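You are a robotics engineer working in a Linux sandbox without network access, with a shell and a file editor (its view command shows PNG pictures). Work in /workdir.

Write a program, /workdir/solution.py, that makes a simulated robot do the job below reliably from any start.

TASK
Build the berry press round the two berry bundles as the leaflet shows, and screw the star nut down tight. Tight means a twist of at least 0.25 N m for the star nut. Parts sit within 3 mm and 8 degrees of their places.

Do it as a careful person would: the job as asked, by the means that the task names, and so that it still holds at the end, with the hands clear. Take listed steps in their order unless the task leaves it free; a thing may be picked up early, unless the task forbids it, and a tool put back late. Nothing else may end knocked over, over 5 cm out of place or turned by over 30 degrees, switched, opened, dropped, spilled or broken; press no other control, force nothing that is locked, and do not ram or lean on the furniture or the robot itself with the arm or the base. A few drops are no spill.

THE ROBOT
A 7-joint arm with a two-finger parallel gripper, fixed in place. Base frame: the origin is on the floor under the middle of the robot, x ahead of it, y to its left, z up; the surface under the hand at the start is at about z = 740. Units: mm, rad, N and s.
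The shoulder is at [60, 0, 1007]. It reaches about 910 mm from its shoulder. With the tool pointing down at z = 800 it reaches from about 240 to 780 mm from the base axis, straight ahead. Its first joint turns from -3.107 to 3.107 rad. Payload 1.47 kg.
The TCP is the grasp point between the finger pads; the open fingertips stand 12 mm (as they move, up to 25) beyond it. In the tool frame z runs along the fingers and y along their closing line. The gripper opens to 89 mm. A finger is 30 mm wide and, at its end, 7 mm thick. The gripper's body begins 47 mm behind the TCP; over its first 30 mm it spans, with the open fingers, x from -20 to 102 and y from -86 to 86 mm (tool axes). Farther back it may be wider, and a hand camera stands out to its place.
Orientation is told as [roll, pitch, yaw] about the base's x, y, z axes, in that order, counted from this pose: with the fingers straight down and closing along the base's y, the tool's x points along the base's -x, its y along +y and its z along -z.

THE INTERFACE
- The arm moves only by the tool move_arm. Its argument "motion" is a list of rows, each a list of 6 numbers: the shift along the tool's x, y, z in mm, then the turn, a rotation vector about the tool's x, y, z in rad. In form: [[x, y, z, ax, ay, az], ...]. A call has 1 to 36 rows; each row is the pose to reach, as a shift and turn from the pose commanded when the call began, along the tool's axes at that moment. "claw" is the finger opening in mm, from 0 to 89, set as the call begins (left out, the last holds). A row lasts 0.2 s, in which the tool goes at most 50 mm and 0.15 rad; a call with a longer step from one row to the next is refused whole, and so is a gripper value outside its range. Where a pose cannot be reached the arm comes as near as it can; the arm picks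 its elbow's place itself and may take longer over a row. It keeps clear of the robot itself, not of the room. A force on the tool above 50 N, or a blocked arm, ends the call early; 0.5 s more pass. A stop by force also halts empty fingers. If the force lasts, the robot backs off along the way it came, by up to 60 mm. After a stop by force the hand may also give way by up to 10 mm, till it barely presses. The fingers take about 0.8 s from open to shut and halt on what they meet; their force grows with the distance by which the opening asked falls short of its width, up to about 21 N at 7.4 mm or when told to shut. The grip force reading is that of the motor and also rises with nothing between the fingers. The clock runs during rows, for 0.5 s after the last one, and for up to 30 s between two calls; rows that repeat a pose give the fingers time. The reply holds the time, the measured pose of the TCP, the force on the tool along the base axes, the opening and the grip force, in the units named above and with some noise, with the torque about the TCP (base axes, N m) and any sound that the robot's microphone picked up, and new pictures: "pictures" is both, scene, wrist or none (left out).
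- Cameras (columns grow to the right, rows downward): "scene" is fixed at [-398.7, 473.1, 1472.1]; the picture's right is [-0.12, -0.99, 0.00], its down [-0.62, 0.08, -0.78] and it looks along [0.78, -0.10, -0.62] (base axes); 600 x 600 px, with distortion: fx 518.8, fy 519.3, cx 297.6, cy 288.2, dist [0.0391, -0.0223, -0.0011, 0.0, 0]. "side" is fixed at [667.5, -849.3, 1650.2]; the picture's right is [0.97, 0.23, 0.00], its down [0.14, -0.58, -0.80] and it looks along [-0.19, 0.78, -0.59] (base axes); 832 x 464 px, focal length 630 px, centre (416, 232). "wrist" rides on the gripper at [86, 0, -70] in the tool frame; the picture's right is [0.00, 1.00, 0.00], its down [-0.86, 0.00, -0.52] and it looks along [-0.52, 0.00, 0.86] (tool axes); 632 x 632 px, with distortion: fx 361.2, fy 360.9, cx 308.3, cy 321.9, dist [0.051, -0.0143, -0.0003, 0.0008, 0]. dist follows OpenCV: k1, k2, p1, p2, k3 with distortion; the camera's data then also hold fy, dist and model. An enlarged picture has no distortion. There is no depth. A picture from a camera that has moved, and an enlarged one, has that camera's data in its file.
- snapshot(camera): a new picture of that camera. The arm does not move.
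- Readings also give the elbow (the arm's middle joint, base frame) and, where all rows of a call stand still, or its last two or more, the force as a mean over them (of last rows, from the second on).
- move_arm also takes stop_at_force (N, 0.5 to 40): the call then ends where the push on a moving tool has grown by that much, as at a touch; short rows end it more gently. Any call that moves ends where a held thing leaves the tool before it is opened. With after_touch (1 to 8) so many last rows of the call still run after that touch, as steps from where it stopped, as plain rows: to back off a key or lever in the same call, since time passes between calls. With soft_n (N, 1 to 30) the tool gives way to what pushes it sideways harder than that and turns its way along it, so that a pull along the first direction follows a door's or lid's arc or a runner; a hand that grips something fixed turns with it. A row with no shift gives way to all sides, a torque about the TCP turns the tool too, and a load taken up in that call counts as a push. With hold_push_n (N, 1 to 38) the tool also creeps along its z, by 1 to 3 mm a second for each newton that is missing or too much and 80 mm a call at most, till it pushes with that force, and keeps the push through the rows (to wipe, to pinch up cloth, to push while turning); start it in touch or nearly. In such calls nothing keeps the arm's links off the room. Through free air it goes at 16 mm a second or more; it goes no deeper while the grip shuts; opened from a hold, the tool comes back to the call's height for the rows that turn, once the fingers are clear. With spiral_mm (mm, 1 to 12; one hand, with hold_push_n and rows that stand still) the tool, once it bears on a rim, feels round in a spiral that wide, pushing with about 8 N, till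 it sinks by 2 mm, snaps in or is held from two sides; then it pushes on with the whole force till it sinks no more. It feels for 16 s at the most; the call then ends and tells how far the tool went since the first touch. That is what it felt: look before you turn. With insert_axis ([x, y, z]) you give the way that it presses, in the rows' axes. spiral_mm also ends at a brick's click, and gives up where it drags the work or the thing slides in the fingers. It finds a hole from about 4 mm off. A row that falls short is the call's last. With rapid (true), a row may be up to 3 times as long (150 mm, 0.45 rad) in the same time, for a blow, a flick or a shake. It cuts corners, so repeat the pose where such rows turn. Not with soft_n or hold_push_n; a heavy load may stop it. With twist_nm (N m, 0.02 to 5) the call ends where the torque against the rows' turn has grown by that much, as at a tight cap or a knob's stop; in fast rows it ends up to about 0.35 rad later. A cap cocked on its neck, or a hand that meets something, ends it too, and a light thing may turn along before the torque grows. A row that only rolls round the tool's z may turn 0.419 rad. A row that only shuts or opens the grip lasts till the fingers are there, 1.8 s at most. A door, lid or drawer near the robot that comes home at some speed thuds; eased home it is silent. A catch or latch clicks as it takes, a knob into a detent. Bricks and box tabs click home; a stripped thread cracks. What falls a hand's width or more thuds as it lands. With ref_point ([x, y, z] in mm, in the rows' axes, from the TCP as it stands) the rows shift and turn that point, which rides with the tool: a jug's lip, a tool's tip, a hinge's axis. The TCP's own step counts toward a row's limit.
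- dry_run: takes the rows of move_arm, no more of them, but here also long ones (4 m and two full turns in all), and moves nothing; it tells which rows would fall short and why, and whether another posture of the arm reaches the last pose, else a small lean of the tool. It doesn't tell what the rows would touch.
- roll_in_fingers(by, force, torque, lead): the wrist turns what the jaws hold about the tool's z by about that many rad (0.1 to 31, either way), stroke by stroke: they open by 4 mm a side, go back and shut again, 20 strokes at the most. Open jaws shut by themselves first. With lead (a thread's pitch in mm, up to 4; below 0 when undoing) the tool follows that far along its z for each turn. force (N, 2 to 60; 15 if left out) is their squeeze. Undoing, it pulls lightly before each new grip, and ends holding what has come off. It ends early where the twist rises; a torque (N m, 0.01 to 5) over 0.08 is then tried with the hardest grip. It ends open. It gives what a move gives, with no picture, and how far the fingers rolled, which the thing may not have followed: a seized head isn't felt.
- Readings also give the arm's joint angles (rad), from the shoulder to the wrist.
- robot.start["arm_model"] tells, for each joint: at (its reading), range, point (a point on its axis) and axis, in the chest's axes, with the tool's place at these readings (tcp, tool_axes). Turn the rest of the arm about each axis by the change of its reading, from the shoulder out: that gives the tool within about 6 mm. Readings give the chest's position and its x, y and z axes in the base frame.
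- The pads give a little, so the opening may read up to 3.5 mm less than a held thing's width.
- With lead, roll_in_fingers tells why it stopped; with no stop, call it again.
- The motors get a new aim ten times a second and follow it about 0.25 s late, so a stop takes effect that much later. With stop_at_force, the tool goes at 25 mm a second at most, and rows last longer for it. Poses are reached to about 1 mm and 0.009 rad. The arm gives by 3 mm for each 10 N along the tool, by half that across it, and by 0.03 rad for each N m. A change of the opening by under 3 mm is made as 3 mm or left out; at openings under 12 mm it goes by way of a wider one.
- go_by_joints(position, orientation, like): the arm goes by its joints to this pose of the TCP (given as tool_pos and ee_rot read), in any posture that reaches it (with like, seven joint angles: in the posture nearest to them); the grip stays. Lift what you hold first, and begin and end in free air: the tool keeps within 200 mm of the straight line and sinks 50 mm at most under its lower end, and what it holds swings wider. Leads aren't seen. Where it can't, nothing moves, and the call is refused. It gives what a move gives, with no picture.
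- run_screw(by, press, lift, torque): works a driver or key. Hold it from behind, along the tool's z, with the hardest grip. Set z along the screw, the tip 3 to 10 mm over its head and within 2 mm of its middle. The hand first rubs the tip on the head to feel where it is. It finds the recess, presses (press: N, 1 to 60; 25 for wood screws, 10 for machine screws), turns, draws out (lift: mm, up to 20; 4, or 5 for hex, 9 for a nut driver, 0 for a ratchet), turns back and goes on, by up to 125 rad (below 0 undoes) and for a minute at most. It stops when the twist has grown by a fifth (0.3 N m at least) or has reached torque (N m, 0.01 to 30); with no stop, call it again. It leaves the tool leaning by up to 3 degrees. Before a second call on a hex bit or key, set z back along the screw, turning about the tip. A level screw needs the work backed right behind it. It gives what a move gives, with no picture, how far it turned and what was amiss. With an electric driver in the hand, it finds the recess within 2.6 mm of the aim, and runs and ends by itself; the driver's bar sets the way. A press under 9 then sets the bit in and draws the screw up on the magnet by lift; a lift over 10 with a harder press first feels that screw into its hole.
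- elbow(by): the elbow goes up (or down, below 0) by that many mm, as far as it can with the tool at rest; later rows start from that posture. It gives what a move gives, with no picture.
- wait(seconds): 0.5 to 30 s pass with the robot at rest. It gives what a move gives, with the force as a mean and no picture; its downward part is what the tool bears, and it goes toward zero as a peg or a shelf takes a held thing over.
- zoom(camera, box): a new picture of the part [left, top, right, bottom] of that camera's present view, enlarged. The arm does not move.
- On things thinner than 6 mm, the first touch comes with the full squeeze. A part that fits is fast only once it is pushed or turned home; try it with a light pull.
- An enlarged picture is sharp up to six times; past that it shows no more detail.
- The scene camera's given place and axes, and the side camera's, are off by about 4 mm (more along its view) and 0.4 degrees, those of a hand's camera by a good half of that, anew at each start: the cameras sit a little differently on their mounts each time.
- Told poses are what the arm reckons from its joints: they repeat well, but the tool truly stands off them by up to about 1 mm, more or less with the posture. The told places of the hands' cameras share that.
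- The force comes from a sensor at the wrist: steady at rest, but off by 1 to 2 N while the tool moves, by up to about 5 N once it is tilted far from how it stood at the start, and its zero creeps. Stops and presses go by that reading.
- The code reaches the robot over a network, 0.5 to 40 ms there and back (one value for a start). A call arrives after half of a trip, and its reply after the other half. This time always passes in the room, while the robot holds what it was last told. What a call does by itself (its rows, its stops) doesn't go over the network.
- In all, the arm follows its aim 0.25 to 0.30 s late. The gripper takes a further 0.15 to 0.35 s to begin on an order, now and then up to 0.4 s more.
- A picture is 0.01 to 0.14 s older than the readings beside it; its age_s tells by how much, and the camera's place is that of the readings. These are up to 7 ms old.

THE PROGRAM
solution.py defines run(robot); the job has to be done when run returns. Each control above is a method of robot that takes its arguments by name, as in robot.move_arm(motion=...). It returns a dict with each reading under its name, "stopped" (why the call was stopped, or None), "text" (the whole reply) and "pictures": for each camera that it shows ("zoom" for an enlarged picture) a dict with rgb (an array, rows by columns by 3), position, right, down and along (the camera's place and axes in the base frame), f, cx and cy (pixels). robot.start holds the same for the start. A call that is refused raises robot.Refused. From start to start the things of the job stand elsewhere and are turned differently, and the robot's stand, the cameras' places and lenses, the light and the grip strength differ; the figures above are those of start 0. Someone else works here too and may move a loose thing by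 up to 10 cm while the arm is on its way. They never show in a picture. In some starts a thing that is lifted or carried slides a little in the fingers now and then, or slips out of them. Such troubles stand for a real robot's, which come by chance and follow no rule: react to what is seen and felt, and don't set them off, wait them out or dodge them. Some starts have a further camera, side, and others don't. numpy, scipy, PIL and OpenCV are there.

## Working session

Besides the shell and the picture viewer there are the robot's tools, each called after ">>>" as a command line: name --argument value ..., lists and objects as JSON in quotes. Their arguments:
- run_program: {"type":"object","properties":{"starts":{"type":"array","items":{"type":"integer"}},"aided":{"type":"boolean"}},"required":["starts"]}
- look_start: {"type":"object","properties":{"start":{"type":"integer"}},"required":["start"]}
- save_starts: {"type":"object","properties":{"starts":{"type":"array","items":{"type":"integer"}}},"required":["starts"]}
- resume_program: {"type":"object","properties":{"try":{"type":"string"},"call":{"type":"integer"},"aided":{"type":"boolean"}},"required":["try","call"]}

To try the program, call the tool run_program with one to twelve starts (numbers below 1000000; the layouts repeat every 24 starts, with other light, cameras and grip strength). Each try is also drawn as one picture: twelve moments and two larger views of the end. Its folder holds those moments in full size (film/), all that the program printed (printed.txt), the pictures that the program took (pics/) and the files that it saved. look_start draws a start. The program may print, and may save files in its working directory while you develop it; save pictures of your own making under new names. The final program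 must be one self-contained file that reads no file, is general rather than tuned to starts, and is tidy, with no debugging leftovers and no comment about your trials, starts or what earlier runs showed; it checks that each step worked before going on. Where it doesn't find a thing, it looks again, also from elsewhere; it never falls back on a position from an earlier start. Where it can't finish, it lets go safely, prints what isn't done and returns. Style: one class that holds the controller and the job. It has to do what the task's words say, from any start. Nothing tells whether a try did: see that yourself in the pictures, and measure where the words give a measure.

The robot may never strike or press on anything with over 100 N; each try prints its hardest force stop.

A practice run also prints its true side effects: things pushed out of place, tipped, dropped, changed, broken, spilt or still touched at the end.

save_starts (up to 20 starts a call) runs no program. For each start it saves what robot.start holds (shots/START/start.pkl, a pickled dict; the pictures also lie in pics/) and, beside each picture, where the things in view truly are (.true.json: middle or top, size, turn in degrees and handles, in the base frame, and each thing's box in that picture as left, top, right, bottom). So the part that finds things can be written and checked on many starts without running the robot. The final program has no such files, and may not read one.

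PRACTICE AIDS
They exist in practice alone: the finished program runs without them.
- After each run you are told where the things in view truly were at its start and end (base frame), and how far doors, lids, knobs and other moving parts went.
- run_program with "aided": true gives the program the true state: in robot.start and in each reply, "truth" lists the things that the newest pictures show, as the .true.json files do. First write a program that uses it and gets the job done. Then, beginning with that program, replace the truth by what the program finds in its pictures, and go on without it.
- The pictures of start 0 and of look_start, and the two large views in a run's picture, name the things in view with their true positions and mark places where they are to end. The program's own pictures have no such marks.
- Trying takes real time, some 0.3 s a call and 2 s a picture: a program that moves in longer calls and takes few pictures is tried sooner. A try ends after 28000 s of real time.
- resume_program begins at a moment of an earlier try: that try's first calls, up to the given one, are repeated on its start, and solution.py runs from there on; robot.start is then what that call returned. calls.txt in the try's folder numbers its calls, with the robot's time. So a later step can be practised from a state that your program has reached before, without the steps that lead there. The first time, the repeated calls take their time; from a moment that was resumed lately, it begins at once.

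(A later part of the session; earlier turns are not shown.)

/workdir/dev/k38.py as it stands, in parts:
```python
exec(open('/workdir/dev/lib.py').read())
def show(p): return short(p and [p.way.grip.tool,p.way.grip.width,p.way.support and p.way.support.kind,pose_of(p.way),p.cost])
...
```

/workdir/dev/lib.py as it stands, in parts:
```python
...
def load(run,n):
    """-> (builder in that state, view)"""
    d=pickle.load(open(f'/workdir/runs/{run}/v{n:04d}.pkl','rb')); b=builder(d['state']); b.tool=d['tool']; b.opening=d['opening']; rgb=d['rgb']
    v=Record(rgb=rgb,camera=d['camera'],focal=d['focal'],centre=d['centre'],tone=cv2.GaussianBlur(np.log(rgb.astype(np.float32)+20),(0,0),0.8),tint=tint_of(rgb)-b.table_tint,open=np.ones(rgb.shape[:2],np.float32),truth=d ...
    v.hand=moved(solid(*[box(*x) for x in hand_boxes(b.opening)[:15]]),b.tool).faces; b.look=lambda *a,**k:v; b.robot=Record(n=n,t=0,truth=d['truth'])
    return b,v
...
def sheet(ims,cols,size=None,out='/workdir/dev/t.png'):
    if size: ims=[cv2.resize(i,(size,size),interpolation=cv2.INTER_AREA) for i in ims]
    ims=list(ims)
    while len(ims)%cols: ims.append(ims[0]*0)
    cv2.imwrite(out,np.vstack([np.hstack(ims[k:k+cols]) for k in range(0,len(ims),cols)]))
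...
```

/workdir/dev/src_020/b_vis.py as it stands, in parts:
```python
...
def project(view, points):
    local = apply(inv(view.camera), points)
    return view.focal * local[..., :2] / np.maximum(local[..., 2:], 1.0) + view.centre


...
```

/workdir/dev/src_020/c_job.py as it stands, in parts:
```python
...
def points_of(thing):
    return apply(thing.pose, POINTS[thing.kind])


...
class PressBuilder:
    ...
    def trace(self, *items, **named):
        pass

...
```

>>> run_program --starts '[112,113,114,115,116,117,118,119,120,121,122,123]' --aided true

```text
start 112: the program ran to its end; ended at 1440 s after 671 calls; force stops 0; side effects: none; picture: runs/021_start112/film.png
truly, at the start (base frame, mm): berry bundle middle [227.0, 690.0, 776.0], turned 3.0 degrees; berry bundle middle [405.0, 653.0, 776.0], turned -33.0 degrees; oak stave middle [165.0, 378.0, 798.0], turned -25.0 degrees; oak stave middle [205.0, 360.0, 798.0], turned -25.0 degrees; oak stave middle [244.0, 341.0, 798.0], turned -25.0 degrees; oak stave middle [284.0, 322.0, 798.0], turned -25.0 degrees; oak stave middle [324.0, 304.0, 798.0], turned -25.0 degrees; oak stave middle [499.0, 87.0, 798.0], turned -40.0 degrees; oak stave middle [532.0, 59.0, 798.0], turned -40.0 degrees; oak stave middle [566.0, 31.0, 798.0], turned -40.0 degrees; oak stave middle [600.0, 2.0, 798.0], turned -40.0 degrees; oak stave middle [634.0, -26.0, 798.0], turned -40.0 degrees; black hoop middle [379.0, 446.0, 747.0], turned -131.0 degrees; rimmed top hoop middle [726.0, 114.0, 748.0], turned -80.0 degrees; pressing plate middle [777.0, -93.0, 760.0], turned -68.0 degrees; pressing block middle [396.0, 151.0, 751.0], turned 65.0 degrees
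truly, at the end (base frame, mm): berry bundle middle [533.0, 287.0, 798.0], turned -45.0 degrees; berry bundle middle [499.0, 320.0, 798.0], turned 135.0 degrees; oak stave middle [465.0, 312.0, 812.0], turned -9.0 degrees; oak stave middle [508.0, 355.0, 812.0], turned -81.0 degrees; oak stave middle [540.0, 350.0, 812.0], turned -117.0 degrees; oak stave middle [479.0, 341.0, 812.0], turned -45.0 degrees; oak stave middle [562.0, 328.0, 812.0], turned -153.0 degrees; oak stave middle [470.0, 280.0, 812.0], turned 27.0 degrees; oak stave middle [493.0, 258.0, 812.0], turned 63.0 degrees; oak stave middle [524.0, 254.0, 812.0], turned 99.0 degrees; oak stave middle [554.0, 267.0, 812.0], turned -46.0 degrees; oak stave middle [567.0, 295.0, 812.0], turned -9.0 degrees; black hoop middle [516.0, 304.0, 787.0], turned 135.0 degrees; rimmed top hoop middle [516.0, 305.0, 857.0], turned -46.0 degrees; pressing plate middle [516.0, 305.0, 854.0], turned -25.0 degrees; pressing block middle [516.0, 304.0, 885.0], turned -45.0 degrees
DONE

start 113: the program ran to its end; ended at 1562 s after 735 calls; force stops 0; side effects: none; picture: runs/021_start113/film.png
truly, at the start (base frame, mm): berry bundle middle [587.0, 522.0, 776.0], turned 91.0 degrees; berry bundle middle [383.0, 670.0, 776.0], turned -39.0 degrees; oak stave middle [228.0, 579.0, 798.0], turned -52.0 degrees; oak stave middle [255.0, 545.0, 798.0], turned -52.0 degrees; oak stave middle [282.0, 510.0, 798.0], turned -52.0 degrees; oak stave middle [309.0, 475.0, 798.0], turned -52.0 degrees; oak stave middle [336.0, 440.0, 798.0], turned -52.0 degrees; oak stave middle [671.0, 141.0, 798.0], turned -73.0 degrees; oak stave middle [684.0, 99.0, 798.0], turned -73.0 degrees; oak stave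 middle [697.0, 57.0, 798.0], turned -73.0 degrees; oak stave middle [710.0, 15.0, 798.0], turned -73.0 degrees; oak stave middle [723.0, -27.0, 798.0], turned -73.0 degrees; black hoop middle [452.0, 549.0, 747.0], turned 50.0 degrees; rimmed top hoop middle [726.0, 249.0, 748.0], turned 139.0 degrees; pressing plate middle [567.0, 191.0, 760.0], turned -179.0 degrees; pressing block middle [475.0, 270.0, 751.0], turned -103.0 degrees
truly, at the end (base frame, mm): berry bundle middle [571.0, 391.0, 798.0], turned 135.0 degrees; berry bundle middle [604.0, 358.0, 798.0], turned -45.0 degrees; oak stave middle [535.0, 382.0, 812.0], turned -9.0 degrees; oak stave middle [633.0, 398.0, 812.0], turned -153.0 degrees; oak stave middle [550.0, 412.0, 812.0], turned -45.0 degrees; oak stave middle [579.0, 426.0, 812.0], turned -81.0 degrees; oak stave middle [610.0, 421.0, 812.0], turned -117.0 degrees; oak stave middle [540.0, 351.0, 812.0], turned -153.0 degrees; oak stave middle [563.0, 329.0, 812.0], turned -117.0 degrees; oak stave middle [595.0, 323.0, 812.0], turned -80.0 degrees; oak stave middle [623.0, 338.0, 812.0], turned -45.0 degrees; oak stave middle [638.0, 367.0, 812.0], turned -10.0 degrees; black hoop middle [587.0, 375.0, 787.0], turned 134.0 degrees; rimmed top hoop middle [587.0, 375.0, 857.0], turned 135.0 degrees; pressing plate middle [587.0, 375.0, 854.0], turned -164.0 degrees; pressing block middle [587.0, 375.0, 885.0], turned -44.0 degrees
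DONE

start 114: the program ran to its end; ended at 1416 s after 694 calls; force stops 0; side effects: none; picture: runs/021_start114/film.png
truly, at the start (base frame, mm): berry bundle middle [126.0, 512.0, 776.0], turned -69.0 degrees; berry bundle middle [268.0, 824.0, 776.0], turned -151.0 degrees; oak stave middle [160.0, 454.0, 798.0], turned -51.0 degrees; oak stave middle [187.0, 419.0, 798.0], turned -51.0 degrees; oak stave middle [215.0, 385.0, 798.0], turned -51.0 degrees; oak stave middle [243.0, 351.0, 798.0], turned -51.0 degrees; oak stave middle [270.0, 317.0, 798.0], turned -51.0 degrees; oak stave middle [510.0, 180.0, 798.0], turned -52.0 degrees; oak stave middle [537.0, 145.0, 798.0], turned -52.0 degrees; oak stave middle [564.0, 111.0, 798.0], turned -52.0 degrees; oak stave middle [592.0, 76.0, 798.0], turned -52.0 degrees; oak stave middle [619.0, 41.0, 798.0], turned -52.0 degrees; black hoop middle [325.0, 522.0, 747.0], turned 53.0 degrees; rimmed top hoop middle [611.0, 273.0, 748.0], turned 34.0 degrees; pressing plate middle [749.0, -29.0, 760.0], turned -113.0 degrees; pressing block middle [250.0, 713.0, 751.0], turned -145.0 degrees
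truly, at the end (base frame, mm): berry bundle middle [428.0, 390.0, 798.0], turned 135.0 degrees; berry bundle middle [462.0, 357.0, 798.0], turned -45.0 degrees; oak stave middle [400.0, 351.0, 812.0], turned -152.0 degrees; oak stave middle [394.0, 382.0, 812.0], turned 172.0 degrees; oak stave middle [409.0, 411.0, 812.0], turned -45.0 degrees; oak stave middle [437.0, 425.0, 812.0], turned -81.0 degrees; oak stave middle [469.0, 421.0, 812.0], turned -116.0 degrees; oak stave middle [422.0, 328.0, 812.0], turned 64.0 degrees; oak stave middle [454.0, 324.0, 812.0], turned 100.0 degrees; oak stave middle [482.0, 338.0, 812.0], turned -45.0 degrees; oak stave middle [497.0, 367.0, 812.0], turned -9.0 degrees; oak stave middle [491.0, 399.0, 812.0], turned 28.0 degrees; black hoop middle [445.0, 375.0, 787.0], turned -45.0 degrees; rimmed top hoop middle [446.0, 373.0, 857.0], turned 135.0 degrees; pressing plate middle [445.0, 374.0, 854.0], turned -55.0 degrees; pressing block middle [445.0, 374.0, 885.0], turned 136.0 degrees
DONE

start 115: the program ran to its end; ended at 1163 s after 614 calls; force stops 0; side effects: none; picture: runs/021_start115/film.png
truly, at the start (base frame, mm): berry bundle middle [458.0, 689.0, 776.0], turned 63.0 degrees; berry bundle middle [332.0, 598.0, 776.0], turned 106.0 degrees; oak stave middle [177.0, 425.0, 798.0], turned -26.0 degrees; oak stave middle [217.0, 406.0, 798.0], turned -26.0 degrees; oak stave middle [256.0, 387.0, 798.0], turned -26.0 degrees; oak stave middle [296.0, 368.0, 798.0], turned -26.0 degrees; oak stave middle [336.0, 349.0, 798.0], turned -26.0 degrees; oak stave middle [490.0, 83.0, 798.0], turned -41.0 degrees; oak stave middle [523.0, 54.0, 798.0], turned -41.0 degrees; oak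 stave middle [557.0, 26.0, 798.0], turned -41.0 degrees; oak stave middle [590.0, -3.0, 798.0], turned -41.0 degrees; oak stave middle [623.0, -32.0, 798.0], turned -41.0 degrees; black hoop middle [403.0, 499.0, 747.0], turned 43.0 degrees; rimmed top hoop middle [727.0, 201.0, 748.0], turned 153.0 degrees; pressing plate middle [773.0, -44.0, 760.0], turned 123.0 degrees; pressing block middle [548.0, 445.0, 751.0], turned -10.0 degrees
truly, at the end (base frame, mm): berry bundle middle [532.0, 287.0, 798.0], turned -46.0 degrees; berry bundle middle [500.0, 321.0, 798.0], turned 135.0 degrees; oak stave middle [563.0, 328.0, 812.0], turned -153.0 degrees; oak stave middle [508.0, 355.0, 812.0], turned -81.0 degrees; oak stave middle [540.0, 350.0, 812.0], turned -117.0 degrees; oak stave middle [480.0, 341.0, 812.0], turned -46.0 degrees; oak stave middle [470.0, 281.0, 812.0], turned -153.0 degrees; oak stave middle [465.0, 313.0, 812.0], turned -9.0 degrees; oak stave middle [493.0, 258.0, 812.0], turned 63.0 degrees; oak stave middle [524.0, 253.0, 812.0], turned 100.0 degrees; oak stave middle [553.0, 267.0, 812.0], turned -45.0 degrees; oak stave middle [567.0, 296.0, 812.0], turned -10.0 degrees; black hoop middle [516.0, 305.0, 787.0], turned -45.0 degrees; rimmed top hoop middle [516.0, 304.0, 857.0], turned 135.0 degrees; pressing plate middle [517.0, 304.0, 854.0], turned 157.0 degrees; pressing block middle [539.0, 377.0, 788.0], turned -18.0 degrees
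FAIL 614 the block cannot be gripped
FAILED RuntimeError('the block cannot be gripped')

start 116: the program ran to its end; ended at 1050 s after 570 calls; force stops 0; side effects: none; picture: runs/021_start116/film.png
truly, at the start (base frame, mm): berry bundle middle [96.0, 484.0, 776.0], turned -82.0 degrees; berry bundle middle [314.0, 704.0, 776.0], turned -26.0 degrees; oak stave middle [126.0, 565.0, 798.0], turned -46.0 degrees; oak stave middle [157.0, 533.0, 798.0], turned -46.0 degrees; oak stave middle [187.0, 501.0, 798.0], turned -46.0 degrees; oak stave middle [218.0, 469.0, 798.0], turned -46.0 degrees; oak stave middle [248.0, 438.0, 798.0], turned -46.0 degrees; oak stave middle [606.0, 264.0, 798.0], turned -50.0 degrees; oak stave middle [635.0, 230.0, 798.0], turned -50.0 degrees; oak stave middle [663.0, 197.0, 798.0], turned -50.0 degrees; oak stave middle [692.0, 163.0, 798.0], turned -50.0 degrees; oak stave middle [720.0, 130.0, 798.0], turned -50.0 degrees; black hoop middle [356.0, 519.0, 747.0], turned 156.0 degrees; rimmed top hoop middle [839.0, 305.0, 748.0], turned -24.0 degrees; pressing plate middle [655.0, 14.0, 760.0], turned -85.0 degrees; pressing block middle [208.0, 634.0, 751.0], turned -113.0 degrees
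truly, at the end (base frame, mm): berry bundle middle [464.0, 427.0, 798.0], turned 135.0 degrees; berry bundle middle [498.0, 393.0, 798.0], turned -45.0 degrees; oak stave middle [436.0, 387.0, 812.0], turned -153.0 degrees; oak stave middle [431.0, 417.0, 812.0], turned -9.0 degrees; oak stave middle [445.0, 447.0, 812.0], turned -44.0 degrees; oak stave middle [472.0, 462.0, 812.0], turned -81.0 degrees; oak stave middle [504.0, 457.0, 812.0], turned -117.0 degrees; oak stave middle [458.0, 365.0, 812.0], turned -118.0 degrees; oak stave middle [489.0, 359.0, 812.0], turned -81.0 degrees; oak stave middle [517.0, 373.0, 812.0], turned -45.0 degrees; oak stave middle [527.0, 434.0, 812.0], turned -153.0 degrees; oak stave middle [532.0, 402.0, 812.0], turned -10.0 degrees; black hoop middle [480.0, 411.0, 787.0], turned 135.0 degrees; rimmed top hoop middle [484.0, 411.0, 857.0], turned -45.0 degrees; pressing plate middle [655.0, 14.0, 760.0], turned -85.0 degrees; pressing block middle [208.0, 634.0, 751.0], turned -113.0 degrees
FAIL 570 the top hoop cannot be gripped
FAILED RuntimeError('the top hoop cannot be gripped')

start 117: the program ran to its end; ended at 1376 s after 646 calls; force stops 0; side effects: none; picture: runs/021_start117/film.png
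truly, at the start (base frame, mm): berry bundle middle [388.0, 459.0, 776.0], turned 8.0 degrees; berry bundle middle [497.0, 438.0, 776.0], turned -135.0 degrees; oak stave middle [17.0, 449.0, 798.0], turned -22.0 degrees; oak stave middle [58.0, 433.0, 798.0], turned -22.0 degrees; oak stave middle [98.0, 417.0, 798.0], turned -22.0 degrees; oak stave middle [139.0, 400.0, 798.0], turned -22.0 degrees; oak stave middle [180.0, 384.0, 798.0], turned -22.0 degrees; oak stave middle [373.0, 107.0, 798.0], turned -36.0 degrees; oak stave middle [409.0, 81.0, 798.0], turned -36.0 degrees; oak stave middle [444.0, 55.0, 798.0], turned -36.0 degrees; oak stave middle [480.0, 29.0, 798.0], turned -36.0 degrees; oak stave middle [515.0, 3.0, 798.0], turned -36.0 degrees; black hoop middle [272.0, 509.0, 747.0], turned 41.0 degrees; rimmed top hoop middle [547.0, 275.0, 748.0], turned -143.0 degrees; pressing plate middle [765.0, 218.0, 760.0], turned 143.0 degrees; pressing block middle [256.0, 339.0, 751.0], turned 161.0 degrees
truly, at the end (base frame, mm): berry bundle middle [393.0, 356.0, 798.0], turned 134.0 degrees; berry bundle middle [428.0, 322.0, 798.0], turned -45.0 degrees; oak stave middle [461.0, 332.0, 812.0], turned 171.0 degrees; oak stave middle [446.0, 302.0, 812.0], turned 134.0 degrees; oak stave middle [386.0, 293.0, 812.0], turned 63.0 degrees; oak stave middle [364.0, 317.0, 812.0], turned -153.0 degrees; oak stave middle [359.0, 347.0, 812.0], turned -9.0 degrees; oak stave middle [434.0, 385.0, 812.0], turned -117.0 degrees; oak stave middle [402.0, 391.0, 812.0], turned -81.0 degrees; oak stave middle [373.0, 377.0, 812.0], turned -45.0 degrees; oak stave middle [419.0, 288.0, 812.0], turned 99.0 degrees; oak stave middle [456.0, 362.0, 812.0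], turned 27.0 degrees; black hoop middle [410.0, 339.0, 787.0], turned -45.0 degrees; rimmed top hoop middle [409.0, 340.0, 857.0], turned -45.0 degrees; pressing plate middle [410.0, 339.0, 854.0], turned 158.0 degrees; pressing block middle [410.0, 339.0, 885.0], turned 135.0 degrees
DONE

start 118: the program ran to its end; ended at 1505 s after 790 calls; force stops 0; side effects: berry stave on the floor; picture: runs/021_start118/film.png
truly, at the start (base frame, mm): berry bundle middle [75.0, 471.0, 776.0], turned -71.0 degrees; berry bundle middle [322.0, 613.0, 776.0], turned -125.0 degrees; oak stave middle [140.0, 431.0, 798.0], turned -42.0 degrees; oak stave middle [173.0, 402.0, 798.0], turned -42.0 degrees; oak stave middle [206.0, 373.0, 798.0], turned -42.0 degrees; oak stave middle [238.0, 343.0, 798.0], turned -42.0 degrees; oak stave middle [271.0, 314.0, 798.0], turned -42.0 degrees; oak stave middle [435.0, 101.0, 798.0], turned -47.0 degrees; oak stave middle [465.0, 69.0, 798.0], turned -47.0 degrees; oak stave middle [495.0, 37.0, 798.0], turned -47.0 degrees; oak stave middle [525.0, 4.0, 798.0], turned -47.0 degrees; oak stave middle [555.0, -28.0, 798.0], turned -47.0 degrees; black hoop middle [326.0, 421.0, 747.0], turned 138.0 degrees; rimmed top hoop middle [633.0, 208.0, 748.0], turned 63.0 degrees; pressing plate middle [734.0, -6.0, 760.0], turned 115.0 degrees; pressing block middle [374.0, 196.0, 751.0], turned 69.0 degrees
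truly, at the end (base frame, mm): berry bundle middle [500.0, 321.0, 798.0], turned 135.0 degrees; berry bundle middle [533.0, 287.0, 798.0], turned -46.0 degrees; oak stave middle [525.0, 253.0, 812.0], turned -81.0 degrees; oak stave middle [493.0, 257.0, 812.0], turned 63.0 degrees; oak stave middle [465.0, 312.0, 812.0], turned -8.0 degrees; oak stave middle [508.0, 355.0, 812.0], turned -81.0 degrees; oak stave middle [539.0, 350.0, 812.0], turned -117.0 degrees; oak stave middle [479.0, 340.0, 812.0], turned -45.0 degrees; oak stave middle [470.0, 280.0, 812.0], turned 28.0 degrees; oak stave middle [177.0, -607.0, 6.0], turned -124.0 degrees; oak stave middle [552.0, 267.0, 812.0], turned -45.0 degrees; oak stave middle [568.0, 295.0, 812.0], turned -10.0 degrees; black hoop middle [516.0, 304.0, 787.0], turned 135.0 degrees; rimmed top hoop middle [517.0, 304.0, 857.0], turned 135.0 degrees; pressing plate middle [516.0, 303.0, 854.0], turned 151.0 degrees; pressing block middle [516.0, 304.0, 885.0], turned -50.0 degrees
FAIL 411 the stave cannot be gripped
FAILED RuntimeError('the nut does not get tight')

start 119: the program ran to its end; ended at 1729 s after 842 calls; force stops 0; side effects: none; picture: runs/021_start119/film.png
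truly, at the start (base frame, mm): berry bundle middle [196.0, 443.0, 776.0], turned -114.0 degrees; berry bundle middle [323.0, 620.0, 776.0], turned 158.0 degrees; oak stave middle [327.0, 471.0, 798.0], turned -46.0 degrees; oak stave middle [357.0, 439.0, 798.0], turned -46.0 degrees; oak stave middle [387.0, 407.0, 798.0], turned -46.0 degrees; oak stave middle [418.0, 375.0, 798.0], turned -46.0 degrees; oak stave middle [448.0, 343.0, 798.0], turned -46.0 degrees; oak stave middle [569.0, 94.0, 798.0], turned -49.0 degrees; oak stave middle [598.0, 61.0, 798.0], turned -49.0 degrees; oak stave middle [627.0, 28.0, 798.0], turned -49.0 degrees; oak stave middle [656.0, -6.0, 798.0], turned -49.0 degrees; oak stave middle [685.0, -39.0, 798.0], turned -49.0 degrees; black hoop middle [478.0, 497.0, 747.0], turned 132.0 degrees; rimmed top hoop middle [713.0, 223.0, 748.0], turned 117.0 degrees; pressing plate middle [888.0, 57.0, 760.0], turned 21.0 degrees; pressing block middle [561.0, -10.0, 751.0], turned -56.0 degrees
truly, at the end (base frame, mm): berry bundle middle [568.0, 252.0, 798.0], turned -46.0 degrees; berry bundle middle [535.0, 286.0, 798.0], turned 133.0 degrees; oak stave middle [528.0, 223.0, 812.0], turned -117.0 degrees; oak stave middle [506.0, 245.0, 812.0], turned -152.0 degrees; oak stave middle [500.0, 277.0, 812.0], turned 171.0 degrees; oak stave middle [576.0, 315.0, 812.0], turned -117.0 degrees; oak stave middle [544.0, 320.0, 812.0], turned -81.0 degrees; oak stave middle [515.0, 305.0, 812.0], turned 135.0 degrees; oak stave middle [559.0, 219.0, 812.0], turned -82.0 degrees; oak stave middle [588.0, 232.0, 812.0], turned -45.0 degrees; oak stave middle [603.0, 261.0, 812.0], turned -9.0 degrees; oak stave middle [598.0, 292.0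, 812.0], turned 27.0 degrees; black hoop middle [552.0, 269.0, 787.0], turned 135.0 degrees; rimmed top hoop middle [552.0, 270.0, 857.0], turned 134.0 degrees; pressing plate middle [552.0, 269.0, 854.0], turned 35.0 degrees; pressing block middle [552.0, 268.0, 885.0], turned -45.0 degrees
FAILED RuntimeError('the nut does not get tight')

start 120: the program ran to its end; ended at 834 s after 472 calls; force stops 0; side effects: none; picture: runs/021_start120/film.png
truly, at the start (base frame, mm): berry bundle middle [391.0, 761.0, 776.0], turned 166.0 degrees; berry bundle middle [95.0, 619.0, 776.0], turned -177.0 degrees; oak stave middle [129.0, 537.0, 798.0], turned -61.0 degrees; oak stave middle [151.0, 499.0, 798.0], turned -61.0 degrees; oak stave middle [172.0, 460.0, 798.0], turned -61.0 degrees; oak stave middle [193.0, 421.0, 798.0], turned -61.0 degrees; oak stave middle [214.0, 383.0, 798.0], turned -61.0 degrees; oak stave middle [490.0, 196.0, 798.0], turned -49.0 degrees; oak stave middle [519.0, 162.0, 798.0], turned -49.0 degrees; oak stave middle [548.0, 129.0, 798.0], turned -49.0 degrees; oak stave middle [577.0, 96.0, 798.0], turned -49.0 degrees; oak stave middle [606.0, 63.0, 798.0], turned -49.0 degrees; black hoop middle [412.0, 558.0, 747.0], turned -41.0 degrees; rimmed top hoop middle [734.0, 162.0, 748.0], turned 175.0 degrees; pressing plate middle [710.0, -74.0, 760.0], turned 98.0 degrees; pressing block middle [372.0, 250.0, 751.0], turned 55.0 degrees
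truly, at the end (base frame, mm): berry bundle middle [462.0, 358.0, 798.0], turned -45.0 degrees; berry bundle middle [428.0, 392.0, 798.0], turned 134.0 degrees; oak stave middle [489.0, 396.0, 812.0], turned 27.0 degrees; oak stave middle [454.0, 323.0, 812.0], turned -81.0 degrees; oak stave middle [398.0, 384.0, 812.0], turned 171.0 degrees; oak stave middle [438.0, 423.0, 812.0], turned -81.0 degrees; oak stave middle [469.0, 421.0, 812.0], turned -117.0 degrees; oak stave middle [409.0, 412.0, 812.0], turned 134.0 degrees; oak stave middle [402.0, 348.0, 813.0], turned 27.0 degrees; oak stave middle [421.0, 326.0, 812.0], turned 63.0 degrees; oak stave middle [485.0, 336.0, 812.0], turned -45.0 degrees; oak stave middle [496.0, 362.0, 813.0], turned -9.0 degrees; black hoop middle [443.0, 397.0, 832.0], turned -33.0 degrees; rimmed top hoop middle [734.0, 162.0, 748.0], turned 175.0 degrees; pressing plate middle [710.0, -74.0, 760.0], turned 98.0 degrees; pressing block middle [372.0, 250.0, 751.0], turned 55.0 degrees
FAIL 472 the black hoop cannot be gripped
FAILED RuntimeError('the black hoop cannot be gripped')

start 121: the program ran to its end; ended at 1274 s after 616 calls; force stops 0; side effects: none; picture: runs/021_start121/film.png
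truly, at the start (base frame, mm): berry bundle middle [351.0, 388.0, 776.0], turned -70.0 degrees; berry bundle middle [133.0, 670.0, 776.0], turned -39.0 degrees; oak stave middle [161.0, 546.0, 798.0], turned -30.0 degrees; oak stave middle [199.0, 524.0, 798.0], turned -30.0 degrees; oak stave middle [237.0, 502.0, 798.0], turned -30.0 degrees; oak stave middle [276.0, 480.0, 798.0], turned -30.0 degrees; oak stave middle [314.0, 458.0, 798.0], turned -30.0 degrees; oak stave middle [565.0, 110.0, 798.0], turned -52.0 degrees; oak stave middle [592.0, 75.0, 798.0], turned -52.0 degrees; oak stave middle [619.0, 40.0, 798.0], turned -52.0 degrees; oak stave middle [646.0, 5.0, 798.0], turned -52.0 degrees; oak stave middle [672.0, -30.0, 798.0], turned -52.0 degrees; black hoop middle [344.0, 708.0, 747.0], turned -63.0 degrees; rimmed top hoop middle [704.0, 268.0, 748.0], turned 103.0 degrees; pressing plate middle [835.0, 111.0, 760.0], turned -65.0 degrees; pressing block middle [385.0, 263.0, 751.0], turned -131.0 degrees
truly, at the end (base frame, mm): berry bundle middle [500.0, 391.0, 798.0], turned 135.0 degrees; berry bundle middle [534.0, 360.0, 798.0], turned -44.0 degrees; oak stave middle [524.0, 323.0, 812.0], turned -81.0 degrees; oak stave middle [493.0, 328.0, 812.0], turned -117.0 degrees; oak stave middle [465.0, 382.0, 812.0], turned -9.0 degrees; oak stave middle [479.0, 411.0, 812.0], turned -45.0 degrees; oak stave middle [509.0, 426.0, 812.0], turned -80.0 degrees; oak stave middle [540.0, 421.0, 812.0], turned -117.0 degrees; oak stave middle [470.0, 351.0, 812.0], turned 27.0 degrees; oak stave middle [554.0, 338.0, 812.0], turned -45.0 degrees; oak stave middle [568.0, 367.0, 812.0], turned -9.0 degrees; oak stave middle [563.0, 398.0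, 812.0], turned 27.0 degrees; black hoop middle [517.0, 374.0, 787.0], turned -45.0 degrees; rimmed top hoop middle [516.0, 375.0, 857.0], turned 135.0 degrees; pressing plate middle [516.0, 375.0, 854.0], turned -30.0 degrees; pressing block middle [515.0, 374.0, 885.0], turned -45.0 degrees
DONE

start 122: the program ran to its end; ended at 1353 s after 633 calls; force stops 0; side effects: none; picture: runs/021_start122/film.png
truly, at the start (base frame, mm): berry bundle middle [408.0, 277.0, 776.0], turned -170.0 degrees; berry bundle middle [335.0, 370.0, 776.0], turned 57.0 degrees; oak stave middle [152.0, 540.0, 798.0], turned -54.0 degrees; oak stave middle [178.0, 504.0, 798.0], turned -54.0 degrees; oak stave middle [204.0, 469.0, 798.0], turned -54.0 degrees; oak stave middle [230.0, 433.0, 798.0], turned -54.0 degrees; oak stave middle [256.0, 397.0, 798.0], turned -54.0 degrees; oak stave middle [563.0, 121.0, 798.0], turned -71.0 degrees; oak stave middle [577.0, 80.0, 798.0], turned -71.0 degrees; oak stave middle [592.0, 38.0, 798.0], turned -71.0 degrees; oak stave middle [606.0, -3.0, 798.0], turned -71.0 degrees; oak stave middle [620.0, -45.0, 798.0], turned -71.0 degrees; black hoop middle [431.0, 477.0, 747.0], turned 35.0 degrees; rimmed top hoop middle [736.0, 214.0, 748.0], turned 43.0 degrees; pressing plate middle [868.0, 128.0, 760.0], turned 79.0 degrees; pressing block middle [464.0, 170.0, 751.0], turned 95.0 degrees
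truly, at the end (base frame, mm): berry bundle middle [533.0, 287.0, 798.0], turned -45.0 degrees; berry bundle middle [500.0, 320.0, 798.0], turned 135.0 degrees; oak stave middle [553.0, 268.0, 812.0], turned 135.0 degrees; oak stave middle [465.0, 312.0, 812.0], turned 171.0 degrees; oak stave middle [480.0, 340.0, 812.0], turned -45.0 degrees; oak stave middle [508.0, 355.0, 812.0], turned -81.0 degrees; oak stave middle [540.0, 350.0, 812.0], turned -117.0 degrees; oak stave middle [470.0, 280.0, 812.0], turned 27.0 degrees; oak stave middle [492.0, 257.0, 812.0], turned -117.0 degrees; oak stave middle [563.0, 327.0, 812.0], turned 27.0 degrees; oak stave middle [524.0, 252.0, 812.0], turned -82.0 degrees; oak stave middle [567.0, 295.0, 812.0], turned -9.0 degrees; black hoop middle [516.0, 305.0, 787.0], turned -45.0 degrees; rimmed top hoop middle [517.0, 304.0, 857.0], turned 135.0 degrees; pressing plate middle [516.0, 304.0, 854.0], turned 91.0 degrees; pressing block middle [516.0, 304.0, 885.0], turned 135.0 degrees
DONE

start 123: the program ran to its end; ended at 1728 s after 819 calls; force stops 0; side effects: none; picture: runs/021_start123/film.png
truly, at the start (base frame, mm): berry bundle middle [186.0, 579.0, 776.0], turned -123.0 degrees; berry bundle middle [523.0, 421.0, 776.0], turned 62.0 degrees; oak stave middle [232.0, 364.0, 798.0], turned -43.0 degrees; oak stave middle [264.0, 334.0, 798.0], turned -43.0 degrees; oak stave middle [296.0, 304.0, 798.0], turned -43.0 degrees; oak stave middle [329.0, 274.0, 798.0], turned -43.0 degrees; oak stave middle [361.0, 244.0, 798.0], turned -43.0 degrees; oak stave middle [578.0, 102.0, 798.0], turned -45.0 degrees; oak stave middle [609.0, 71.0, 798.0], turned -45.0 degrees; oak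 stave middle [640.0, 39.0, 798.0], turned -45.0 degrees; oak stave middle [671.0, 8.0, 798.0], turned -45.0 degrees; oak stave middle [701.0, -23.0, 798.0], turned -45.0 degrees; black hoop middle [358.0, 503.0, 747.0], turned -25.0 degrees; rimmed top hoop middle [707.0, 200.0, 748.0], turned -118.0 degrees; pressing plate middle [849.0, 125.0, 760.0], turned 50.0 degrees; pressing block middle [165.0, 485.0, 751.0], turned -150.0 degrees
truly, at the end (base frame, mm): berry bundle middle [500.0, 321.0, 798.0], turned 134.0 degrees; berry bundle middle [533.0, 287.0, 798.0], turned -45.0 degrees; oak stave middle [469.0, 280.0, 812.0], turned -153.0 degrees; oak stave middle [479.0, 340.0, 812.0], turned -45.0 degrees; oak stave middle [508.0, 355.0, 812.0], turned -81.0 degrees; oak stave middle [540.0, 350.0, 812.0], turned -117.0 degrees; oak stave middle [465.0, 312.0, 812.0], turned -9.0 degrees; oak stave middle [493.0, 257.0, 812.0], turned 63.0 degrees; oak stave middle [525.0, 253.0, 812.0], turned 99.0 degrees; oak stave middle [553.0, 267.0, 812.0], turned -44.0 degrees; oak stave middle [567.0, 296.0, 812.0], turned -8.0 degrees; oak stave middle [563.0, 328.0, 812.0], turned 27.0 degrees; black hoop middle [516.0, 304.0, 787.0], turned -44.0 degrees; rimmed top hoop middle [516.0, 304.0, 857.0], turned -44.0 degrees; pressing plate middle [516.0, 304.0, 854.0], turned 60.0 degrees; pressing block middle [517.0, 303.0, 885.0], turned 135.0 degrees
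DONE
```

```bash
cd /workdir
for s in 118 119; do echo "--- $s"; grep DROP runs/021_start$s/trace.txt | cut -c1-200; awk '/== #[0-9]* nut/{p=1} p' runs/021_start$s/trace.txt | cut -c1-230 | grep -v '^  File\|^    ' | tail -42; done
```

```text
--- 118
DROPS [('block', 0), ('bundle', 0), ('nut', 0), ('plate', 0), ('stave', 6)]
  #37 DROP bundle <74 475 837 y-70 t1> from base <-191 433 97 y-115 t1>
  #273 DROP stave <512 51 780 y144 t4> from base <-181 -176 40 y99 t4>
  #486 DROP plate <735 -6 897 y-91 t0> from base <-64 -374 157 y-136 t0>
  #540 DROP block <382 201 880 y-117 t0> from base <-167 22 140 y-162 t0>
  #644 DROP nut <637 -62 922 y106 t1> from base <-173 -345 182 y61 t1>
#734 t1357 pulled nut rise=3.50 force=[0.20 0.00 -1.70]
  #735 STOP move_arm stopped in row 3: the force on the tool changed by as much as was asked; the commanded pose now lies on the row's line, as far along as the tool got [-0.2, -0.4, -0.4]
#740 t1364 inspect nut quality=0.95 share=0.86 <516 304 896 y61 t0>
#740 t1364 plan nut plan=[<0 0 28 y180 t0> 43 base 0.00 1.76]
#743 t1371 confirm nut quality=0.75 mean=0.85
#747 t1375 confirm nut quality=0.78 mean=0.83
#748 t1377 gripped nut width=43 opening=43.00 force=27.50
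#752 t1382 held nut quality=0.78 tried=[0.78 0.78 0.78 0.79] slid=[1.1 0.3 -0.9 | 0.6 -0.7 0.4]
#752 t1382 base base quality=0.68 off=[0.4 0.5 1.2 | 0.0 -0.0 -0.0]
#754 t1385 lowered nut left=[0.41 0.14 0.05] force=[0.20 -0.20 -1.60]
#756 t1397 turned nut h=155.53 angle=4.95 moment=[-0.04 -0.03 0.01]
#757 t1400 pulled nut rise=3.60 force=[0.10 -0.40 -1.70]
  #758 STOP move_arm stopped in row 3: the force on the tool changed by as much as was asked; the commanded pose now lies on the row's line, as far along as the tool got [-0.2, -0.4, -0.3]
#763 t1407 inspect nut quality=0.95 share=0.91 <516 304 896 y60 t2>
#763 t1407 plan nut plan=[<0 0 36 y180 t0> 43 base 0.00 1.98]
#766 t1412 confirm nut quality=0.84 mean=0.88
#770 t1417 confirm nut quality=0.81 mean=0.88
#771 t1419 gripped nut width=43 opening=43.00 force=27.00
#775 t1425 held nut quality=0.79 tried=[0.79 0.79 0.78 0.78] slid=[0.4 -0.0 -0.1 | 0.6 0.1 -0.2]
#775 t1425 base base quality=0.66 off=[0.5 0.2 0.6 | 0.0 -0.0 -0.2]
#777 t1429 lowered nut left=[0.07 0.40 -0.16] force=[0.20 -0.10 -1.60]
#779 t1440 turned nut h=155.21 angle=4.95 moment=[-0.04 -0.02 0.02]
#780 t1444 pulled nut rise=2.10 force=[-0.40 -2.70 -2.80]
  #782 STOP roll_in_fingers the grip shut on nothing [0.1, 0.1, -0.2]
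#782 t1489 rolled  by=6.46 z=197.90 stopped=the grip shut on nothing
  #783 STOP roll_in_fingers the jaws are shut, and hold nothing [0.1, -0.2, -0.1]
#783 t1491 rolled  by=0.00 z=197.90 stopped=the jaws are shut, and hold nothing
  #784 STOP roll_in_fingers the jaws are shut, and hold nothing [0.2, 0.0, -0.5]
#784 t1493 rolled  by=0.00 z=197.90 stopped=the jaws are shut, and hold nothing
  #785 STOP roll_in_fingers the jaws are shut, and hold nothing [0.2, 0.2, -0.5]
#785 t1495 rolled  by=0.00 z=197.90 stopped=the jaws are shut, and hold nothing
  #786 STOP roll_in_fingers the jaws are shut, and hold nothing [0.2, 0.1, -0.2]
#786 t1497 rolled  by=0.00 z=197.90 stopped=the jaws are shut, and hold nothing
  #787 STOP roll_in_fingers the jaws are shut, and hold nothing [0.2, 0.0, -0.4]
#787 t1499 rolled  by=0.00 z=197.90 stopped=the jaws are shut, and hold nothing
  #788 STOP roll_in_fingers the jaws are shut, and hold nothing [0.2, 0.1, -0.5]
#788 t1501 rolled  by=0.00 z=197.90 stopped=the jaws are shut, and hold nothing
  #789 STOP roll_in_fingers the jaws are shut, and hold nothing [0.3, -0.1, -0.5]
#789 t1503 rolled  by=0.00 z=197.90 stopped=the jaws are shut, and hold nothing
Traceback (most recent call last):
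RuntimeError: the nut does not get tight

--- 119
DROPS [('bundle', 0), ('nut', 0), ('plate', 0), ('stave', 0), ('top hoop', 0)]
  #37 DROP bundle <198 445 871 y-114 t0> from base <-124 375 130 y-159 t0>
  #145 DROP stave <579 96 866 y-49 t0> from base <-104 -141 126 y-95 t0>
  #544 DROP plate <831 19 863 y-154 t0> from base <19 -374 123 y161 t0>
  #622 DROP nut <459 142 904 y-70 t0> from base <-155 -24 164 y-115 t0>
#777 t1485 held nut quality=0.85 tried=[0.85 0.87 0.87 0.86] slid=[-0.4 -0.3 0.8 | -0.3 -0.3 -0.6]
#779 t1489 lowered nut left=[-0.35 0.33 0.06] force=[-0.30 0.20 0.60]
#784 t1495 inspect nut quality=0.96 share=0.80 <711 149 740 y59 t0>
#784 t1495 plan nut plan=[<0 0 36 y180 t0> 43 base 0.00 2.94]
#787 t1499 confirm nut quality=0.92 mean=0.94
#791 t1503 confirm nut quality=0.85 mean=0.91
#792 t1505 gripped nut width=43 opening=43.30 force=26.60
#797 t1515 held nut quality=0.80 tried=[0.80 0.81 0.81 0.81] slid=[0.0 -0.2 0.8 | -0.6 -0.1 -0.0]
#797 t1515 base base quality=0.66 off=[0.1 -0.1 1.2 | 0.0 -0.0 -0.2]
#799 t1519 lowered nut left=[-0.39 0.04 0.02] force=[-0.10 0.60 -0.40]
#801 t1531 turned nut h=156.06 angle=4.95 moment=[0.02 -0.07 0.00]
#802 t1534 pulled nut rise=4.10 force=[-0.10 0.40 -0.50]
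#807 t1541 held nut quality=0.86 tried=[0.86 0.87 0.87 0.88] slid=[0.2 -0.6 -0.3 | 0.1 -0.9 -0.7]
#809 t1547 lowered nut left=[-0.32 0.11 0.46] force=[-0.70 0.00 0.70]
#814 t1552 inspect nut quality=0.97 share=0.77 <712 150 740 y60 t0>
#814 t1552 plan nut plan=[<0 0 32 y180 t0> 43 base 0.00 3.27]
#817 t1555 confirm nut quality=0.92 mean=0.93
#821 t1560 confirm nut quality=0.85 mean=0.90
#822 t1562 gripped nut width=43 opening=43.30 force=26.80
#827 t1573 held nut quality=0.82 tried=[0.82 0.81 0.81 0.81] slid=[0.5 -0.3 0.3 | 0.1 0.1 -0.1]
#827 t1573 base base quality=0.68 off=[0.0 0.3 1.6 | 0.0 -0.0 -0.2]
#829 t1577 lowered nut left=[-0.04 0.24 -0.24] force=[-0.10 0.50 -0.10]
  #830 STOP move_arm stopped in row 14: the force on the tool changed by as much as was asked; the commanded pose now lies on the row's line, as far along as the tool got [0.3, -0.6, -0.5]
#831 t1587 turned nut h=156.35 angle=4.95 moment=[-0.10 -0.13 0.01]
#832 t1590 pulled nut rise=2.10 force=[2.30 -1.40 -1.60]
#834 t1646 rolled  by=12.57 z=192.00 stopped=None
#835 t1699 rolled  by=12.57 z=194.20 stopped=None
  #836 STOP roll_in_fingers the grip shut on nothing [-0.6, 0.5, 0.9]
#836 t1718 rolled  by=0.00 z=198.40 stopped=the grip shut on nothing
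  #837 STOP roll_in_fingers the jaws are shut, and hold nothing [-0.4, 0.6, 0.7]
#837 t1720 rolled  by=0.00 z=198.50 stopped=the jaws are shut, and hold nothing
  #838 STOP roll_in_fingers the jaws are shut, and hold nothing [-0.5, 0.6, 0.8]
#838 t1722 rolled  by=0.00 z=198.50 stopped=the jaws are shut, and hold nothing
  #839 STOP roll_in_fingers the jaws are shut, and hold nothing [-0.3, 0.7, 0.7]
#839 t1724 rolled  by=0.00 z=198.50 stopped=the jaws are shut, and hold nothing
  #840 STOP roll_in_fingers the jaws are shut, and hold nothing [-0.3, 0.6, 0.8]
#840 t1726 rolled  by=0.00 z=198.50 stopped=the jaws are shut, and hold nothing
  #841 STOP roll_in_fingers the jaws are shut, and hold nothing [-0.6, 0.5, 1.2]
#841 t1728 rolled  by=0.00 z=198.50 stopped=the jaws are shut, and hold nothing
Traceback (most recent call last):
RuntimeError: the nut does not get tight
```

```bash
cd /workdir; grep -h "turned nut\|pulled nut" runs/017_*/trace.txt runs/021_start11[2347]/trace.txt runs/021_start12[123]/trace.txt | awk '{printf "%s %s %s %s | ", $3,$5,$6,$7; if(NR%2==0) print ""}' | cut -c1-150; for s in 118 119; do echo "--- $s"; awk '/DROP nut/{p=1} p' runs/021_start$s/trace.txt | cut -c1-200 | grep "found\|plan\|inspect\|turned" | head -14; done; grep -l "DROP nut" runs/0*/trace.txt
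```

```text
turned h=164.05 angle=5.10 moment=[0.07 | pulled rise=0.00 force=[-2.10 -1.20 | 
turned h=164.63 angle=4.95 moment=[0.08 | pulled rise=0.00 force=[-1.90 -1.30 | 
turned h=164.74 angle=4.95 moment=[0.00 | pulled rise=0.00 force=[-0.10 -0.60 | 
turned h=164.57 angle=4.65 moment=[-0.09 | pulled rise=0.00 force=[-1.20 -0.90 | 
turned h=164.63 angle=4.95 moment=[0.00 | pulled rise=0.00 force=[-0.70 0.80 | 
turned h=164.87 angle=4.95 moment=[0.02 | pulled rise=0.00 force=[1.80 -0.40 | 
turned h=164.57 angle=4.80 moment=[-0.15 | pulled rise=0.00 force=[-0.20 0.50 | 
turned h=165.61 angle=4.65 moment=[0.03 | pulled rise=0.00 force=[0.70 -1.00 | 
turned h=163.99 angle=4.95 moment=[0.04 | pulled rise=0.10 force=[2.20 -1.70 | 
turned h=164.95 angle=4.95 moment=[-0.22 | pulled rise=0.00 force=[1.10 0.70 | 
turned h=164.77 angle=4.95 moment=[0.05 | pulled rise=0.00 force=[-0.10 -0.60 | 
turned h=164.33 angle=4.95 moment=[0.32 | pulled rise=0.00 force=[-1.50 -1.80 | 
turned h=164.93 angle=4.95 moment=[0.09 | pulled rise=0.00 force=[-1.40 -1.60 | 
turned h=164.12 angle=4.80 moment=[-0.16 | pulled rise=0.00 force=[2.10 -2.20 | 
turned h=164.46 angle=4.65 moment=[-0.04 | pulled rise=0.00 force=[1.20 1.10 | 
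turned h=165.22 angle=4.65 moment=[-0.04 | pulled rise=0.00 force=[0.70 1.00 | 
turned h=165.88 angle=4.80 moment=[-0.19 | pulled rise=0.00 force=[-1.10 -1.00 | 
turned h=164.72 angle=4.95 moment=[-0.23 | pulled rise=0.00 force=[0.90 0.90 | 
turned h=165.67 angle=4.95 moment=[0.30 | pulled rise=0.00 force=[2.10 2.30 | 
--- 118
#657 t1218 found nut quality=0.88 share=0.60 <627 -50 738 y-2 t1>
#660 t1226 inspect nut quality=0.97 share=0.76 <626 -49 740 y-3 t1>
#660 t1226 plan nut plan=[<0 0 28 y180 t0> 43 base 0.00 0.82]
#683 t1254 found nut quality=0.88 share=0.60 <632 -49 738 y-3 t1>
#686 t1264 inspect nut quality=0.96 share=0.78 <632 -50 741 y-3 t1>
#686 t1264 plan nut plan=[<0 0 28 y180 t0> 43 base 0.00 1.21]
#704 t1299 turned nut h=156.46 angle=4.95 moment=[-0.07 -0.01 -0.03]
#717 t1320 inspect nut quality=0.95 share=0.74 <415 484 740 y90 t0>
#717 t1320 plan nut plan=[<0 0 32 y180 t0> 43 base 0.00 1.31]
#733 t1354 turned nut h=155.35 angle=4.95 moment=[0.10 0.00 0.00]
#740 t1364 inspect nut quality=0.95 share=0.86 <516 304 896 y61 t0>
#740 t1364 plan nut plan=[<0 0 28 y180 t0> 43 base 0.00 1.76]
#756 t1397 turned nut h=155.53 angle=4.95 moment=[-0.04 -0.03 0.01]
#763 t1407 inspect nut quality=0.95 share=0.91 <516 304 896 y60 t2>
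--- 119
#636 t1196 found nut quality=0.88 share=0.61 <490 164 740 y19 t1>
#639 t1218 inspect nut quality=0.98 share=0.81 <490 164 741 y19 t1>
#639 t1218 plan nut plan=[<0 0 28 y180 t0> 43 base 0.00 2.60]
#657 t1257 turned nut h=156.09 angle=4.95 moment=[0.00 -0.01 0.01]
#664 t1267 inspect nut quality=0.96 share=0.89 <552 269 896 y62 t1>
#664 t1267 plan nut plan=[<0 0 32 y180 t0> 43 base 0.00 1.29]
#679 t1299 turned nut h=155.80 angle=4.95 moment=[-0.01 -0.04 0.00]
#686 t1310 inspect nut quality=0.97 share=0.90 <552 269 896 y62 t1>
#686 t1310 plan nut plan=[<0 0 28 y180 t0> 43 base 0.00 1.65]
#702 t1343 turned nut h=155.58 angle=4.95 moment=[0.01 -0.06 -0.01]
#709 t1354 inspect nut quality=0.96 share=0.88 <552 269 896 y62 t1>
#709 t1354 plan nut plan=[<0 0 36 y180 t0> 43 base 0.00 1.96]
#725 t1389 turned nut h=156.08 angle=5.10 moment=[-0.02 -0.06 0.01]
#732 t1399 inspect nut quality=0.95 share=0.92 <552 269 896 y53 t2>
runs/019_start100/trace.txt
runs/019_start110/trace.txt
runs/019_start111/trace.txt
runs/021_start118/trace.txt
runs/021_start119/trace.txt
runs/021_start121/trace.txt
runs/021_start123/trace.txt
```

```bash
cd /workdir; grep "inspect nut" runs/017_start2/trace.txt runs/017_start3/trace.txt runs/021_start112/trace.txt runs/021_start12[13]/trace.txt | cut -c1-120; cat > dev/k40.py <<'E'
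exec(open('/workdir/dev/lib.py').read())
import re
ims=[]
for run,ns in [('021_start118',[660,740]),('021_start119',[639,664])]+[(r,None) for r in ('017_start2','017_start3','021_start112','021_start121')]:
    if ns is None: ns=[int(re.findall(r'#(\d+) t\d+ inspect nut',open(f'/workdir/runs/{run}/trace.txt').read())[0])]
    for n in ns:
        b,v=load(run,n); nut=[t for t in b.things if t.kind=='nut'][0]
        P=project(v,points_of(nut)); c=(P.min(0)+P.max(0))/2; h=int(np.ptp(P,axis=0).max()*.62)
        im=cv2.getRectSubPix(np.ascontiguousarray(v.rgb[:,:,::-1]),(2*h,2*h),tuple(map(float,c))); im=cv2.resize(im,(320,320),interpolation=cv2.INTER_CUBIC)
        im=np.clip(255*(im/255.)**.6,0,255).astype(np.uint8); cv2.putText(im,f'{run[4:]} {n}',(3,14),0,.5,(0,255,255),1); ims.append(im)
sheet(ims,4)
E
python dev/k40.py
```

```text
runs/017_start2/trace.txt:#444 t813 inspect nut quality=0.98 share=0.78 <642 331 740 y51 t0>
runs/017_start3/trace.txt:#438 t784 inspect nut quality=0.96 share=0.81 <443 133 740 y28 t0>
runs/021_start112/trace.txt:#603 t1143 inspect nut quality=0.96 share=0.76 <617 242 740 y-7 t0>
runs/021_start112/trace.txt:#623 t1185 inspect nut quality=0.98 share=0.77 <677 184 740 y180 t0>
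runs/021_start112/trace.txt:#634 t1201 inspect nut quality=0.00 share=-1.00 <665 171 740 y-52 t1>
runs/021_start121/trace.txt:#561 t1014 inspect nut quality=0.98 share=0.80 <460 246 740 y14 t0>
runs/021_start121/trace.txt:#580 t1042 inspect nut quality=0.46 share=0.14 <443 194 770 y-54 t0>
runs/021_start123/trace.txt:#718 t1365 inspect nut quality=0.96 share=0.77 <443 132 740 y28 t0>
runs/021_start123/trace.txt:#748 t1429 inspect nut quality=0.61 share=0.58 <419 191 762 y-106 t88>
runs/021_start123/trace.txt:#770 t1472 inspect nut quality=0.75 share=0.55 <364 442 761 y-90 t90>
runs/021_start123/trace.txt:#794 t1520 inspect nut quality=0.96 share=0.74 <357 443 740 y89 t0>
```

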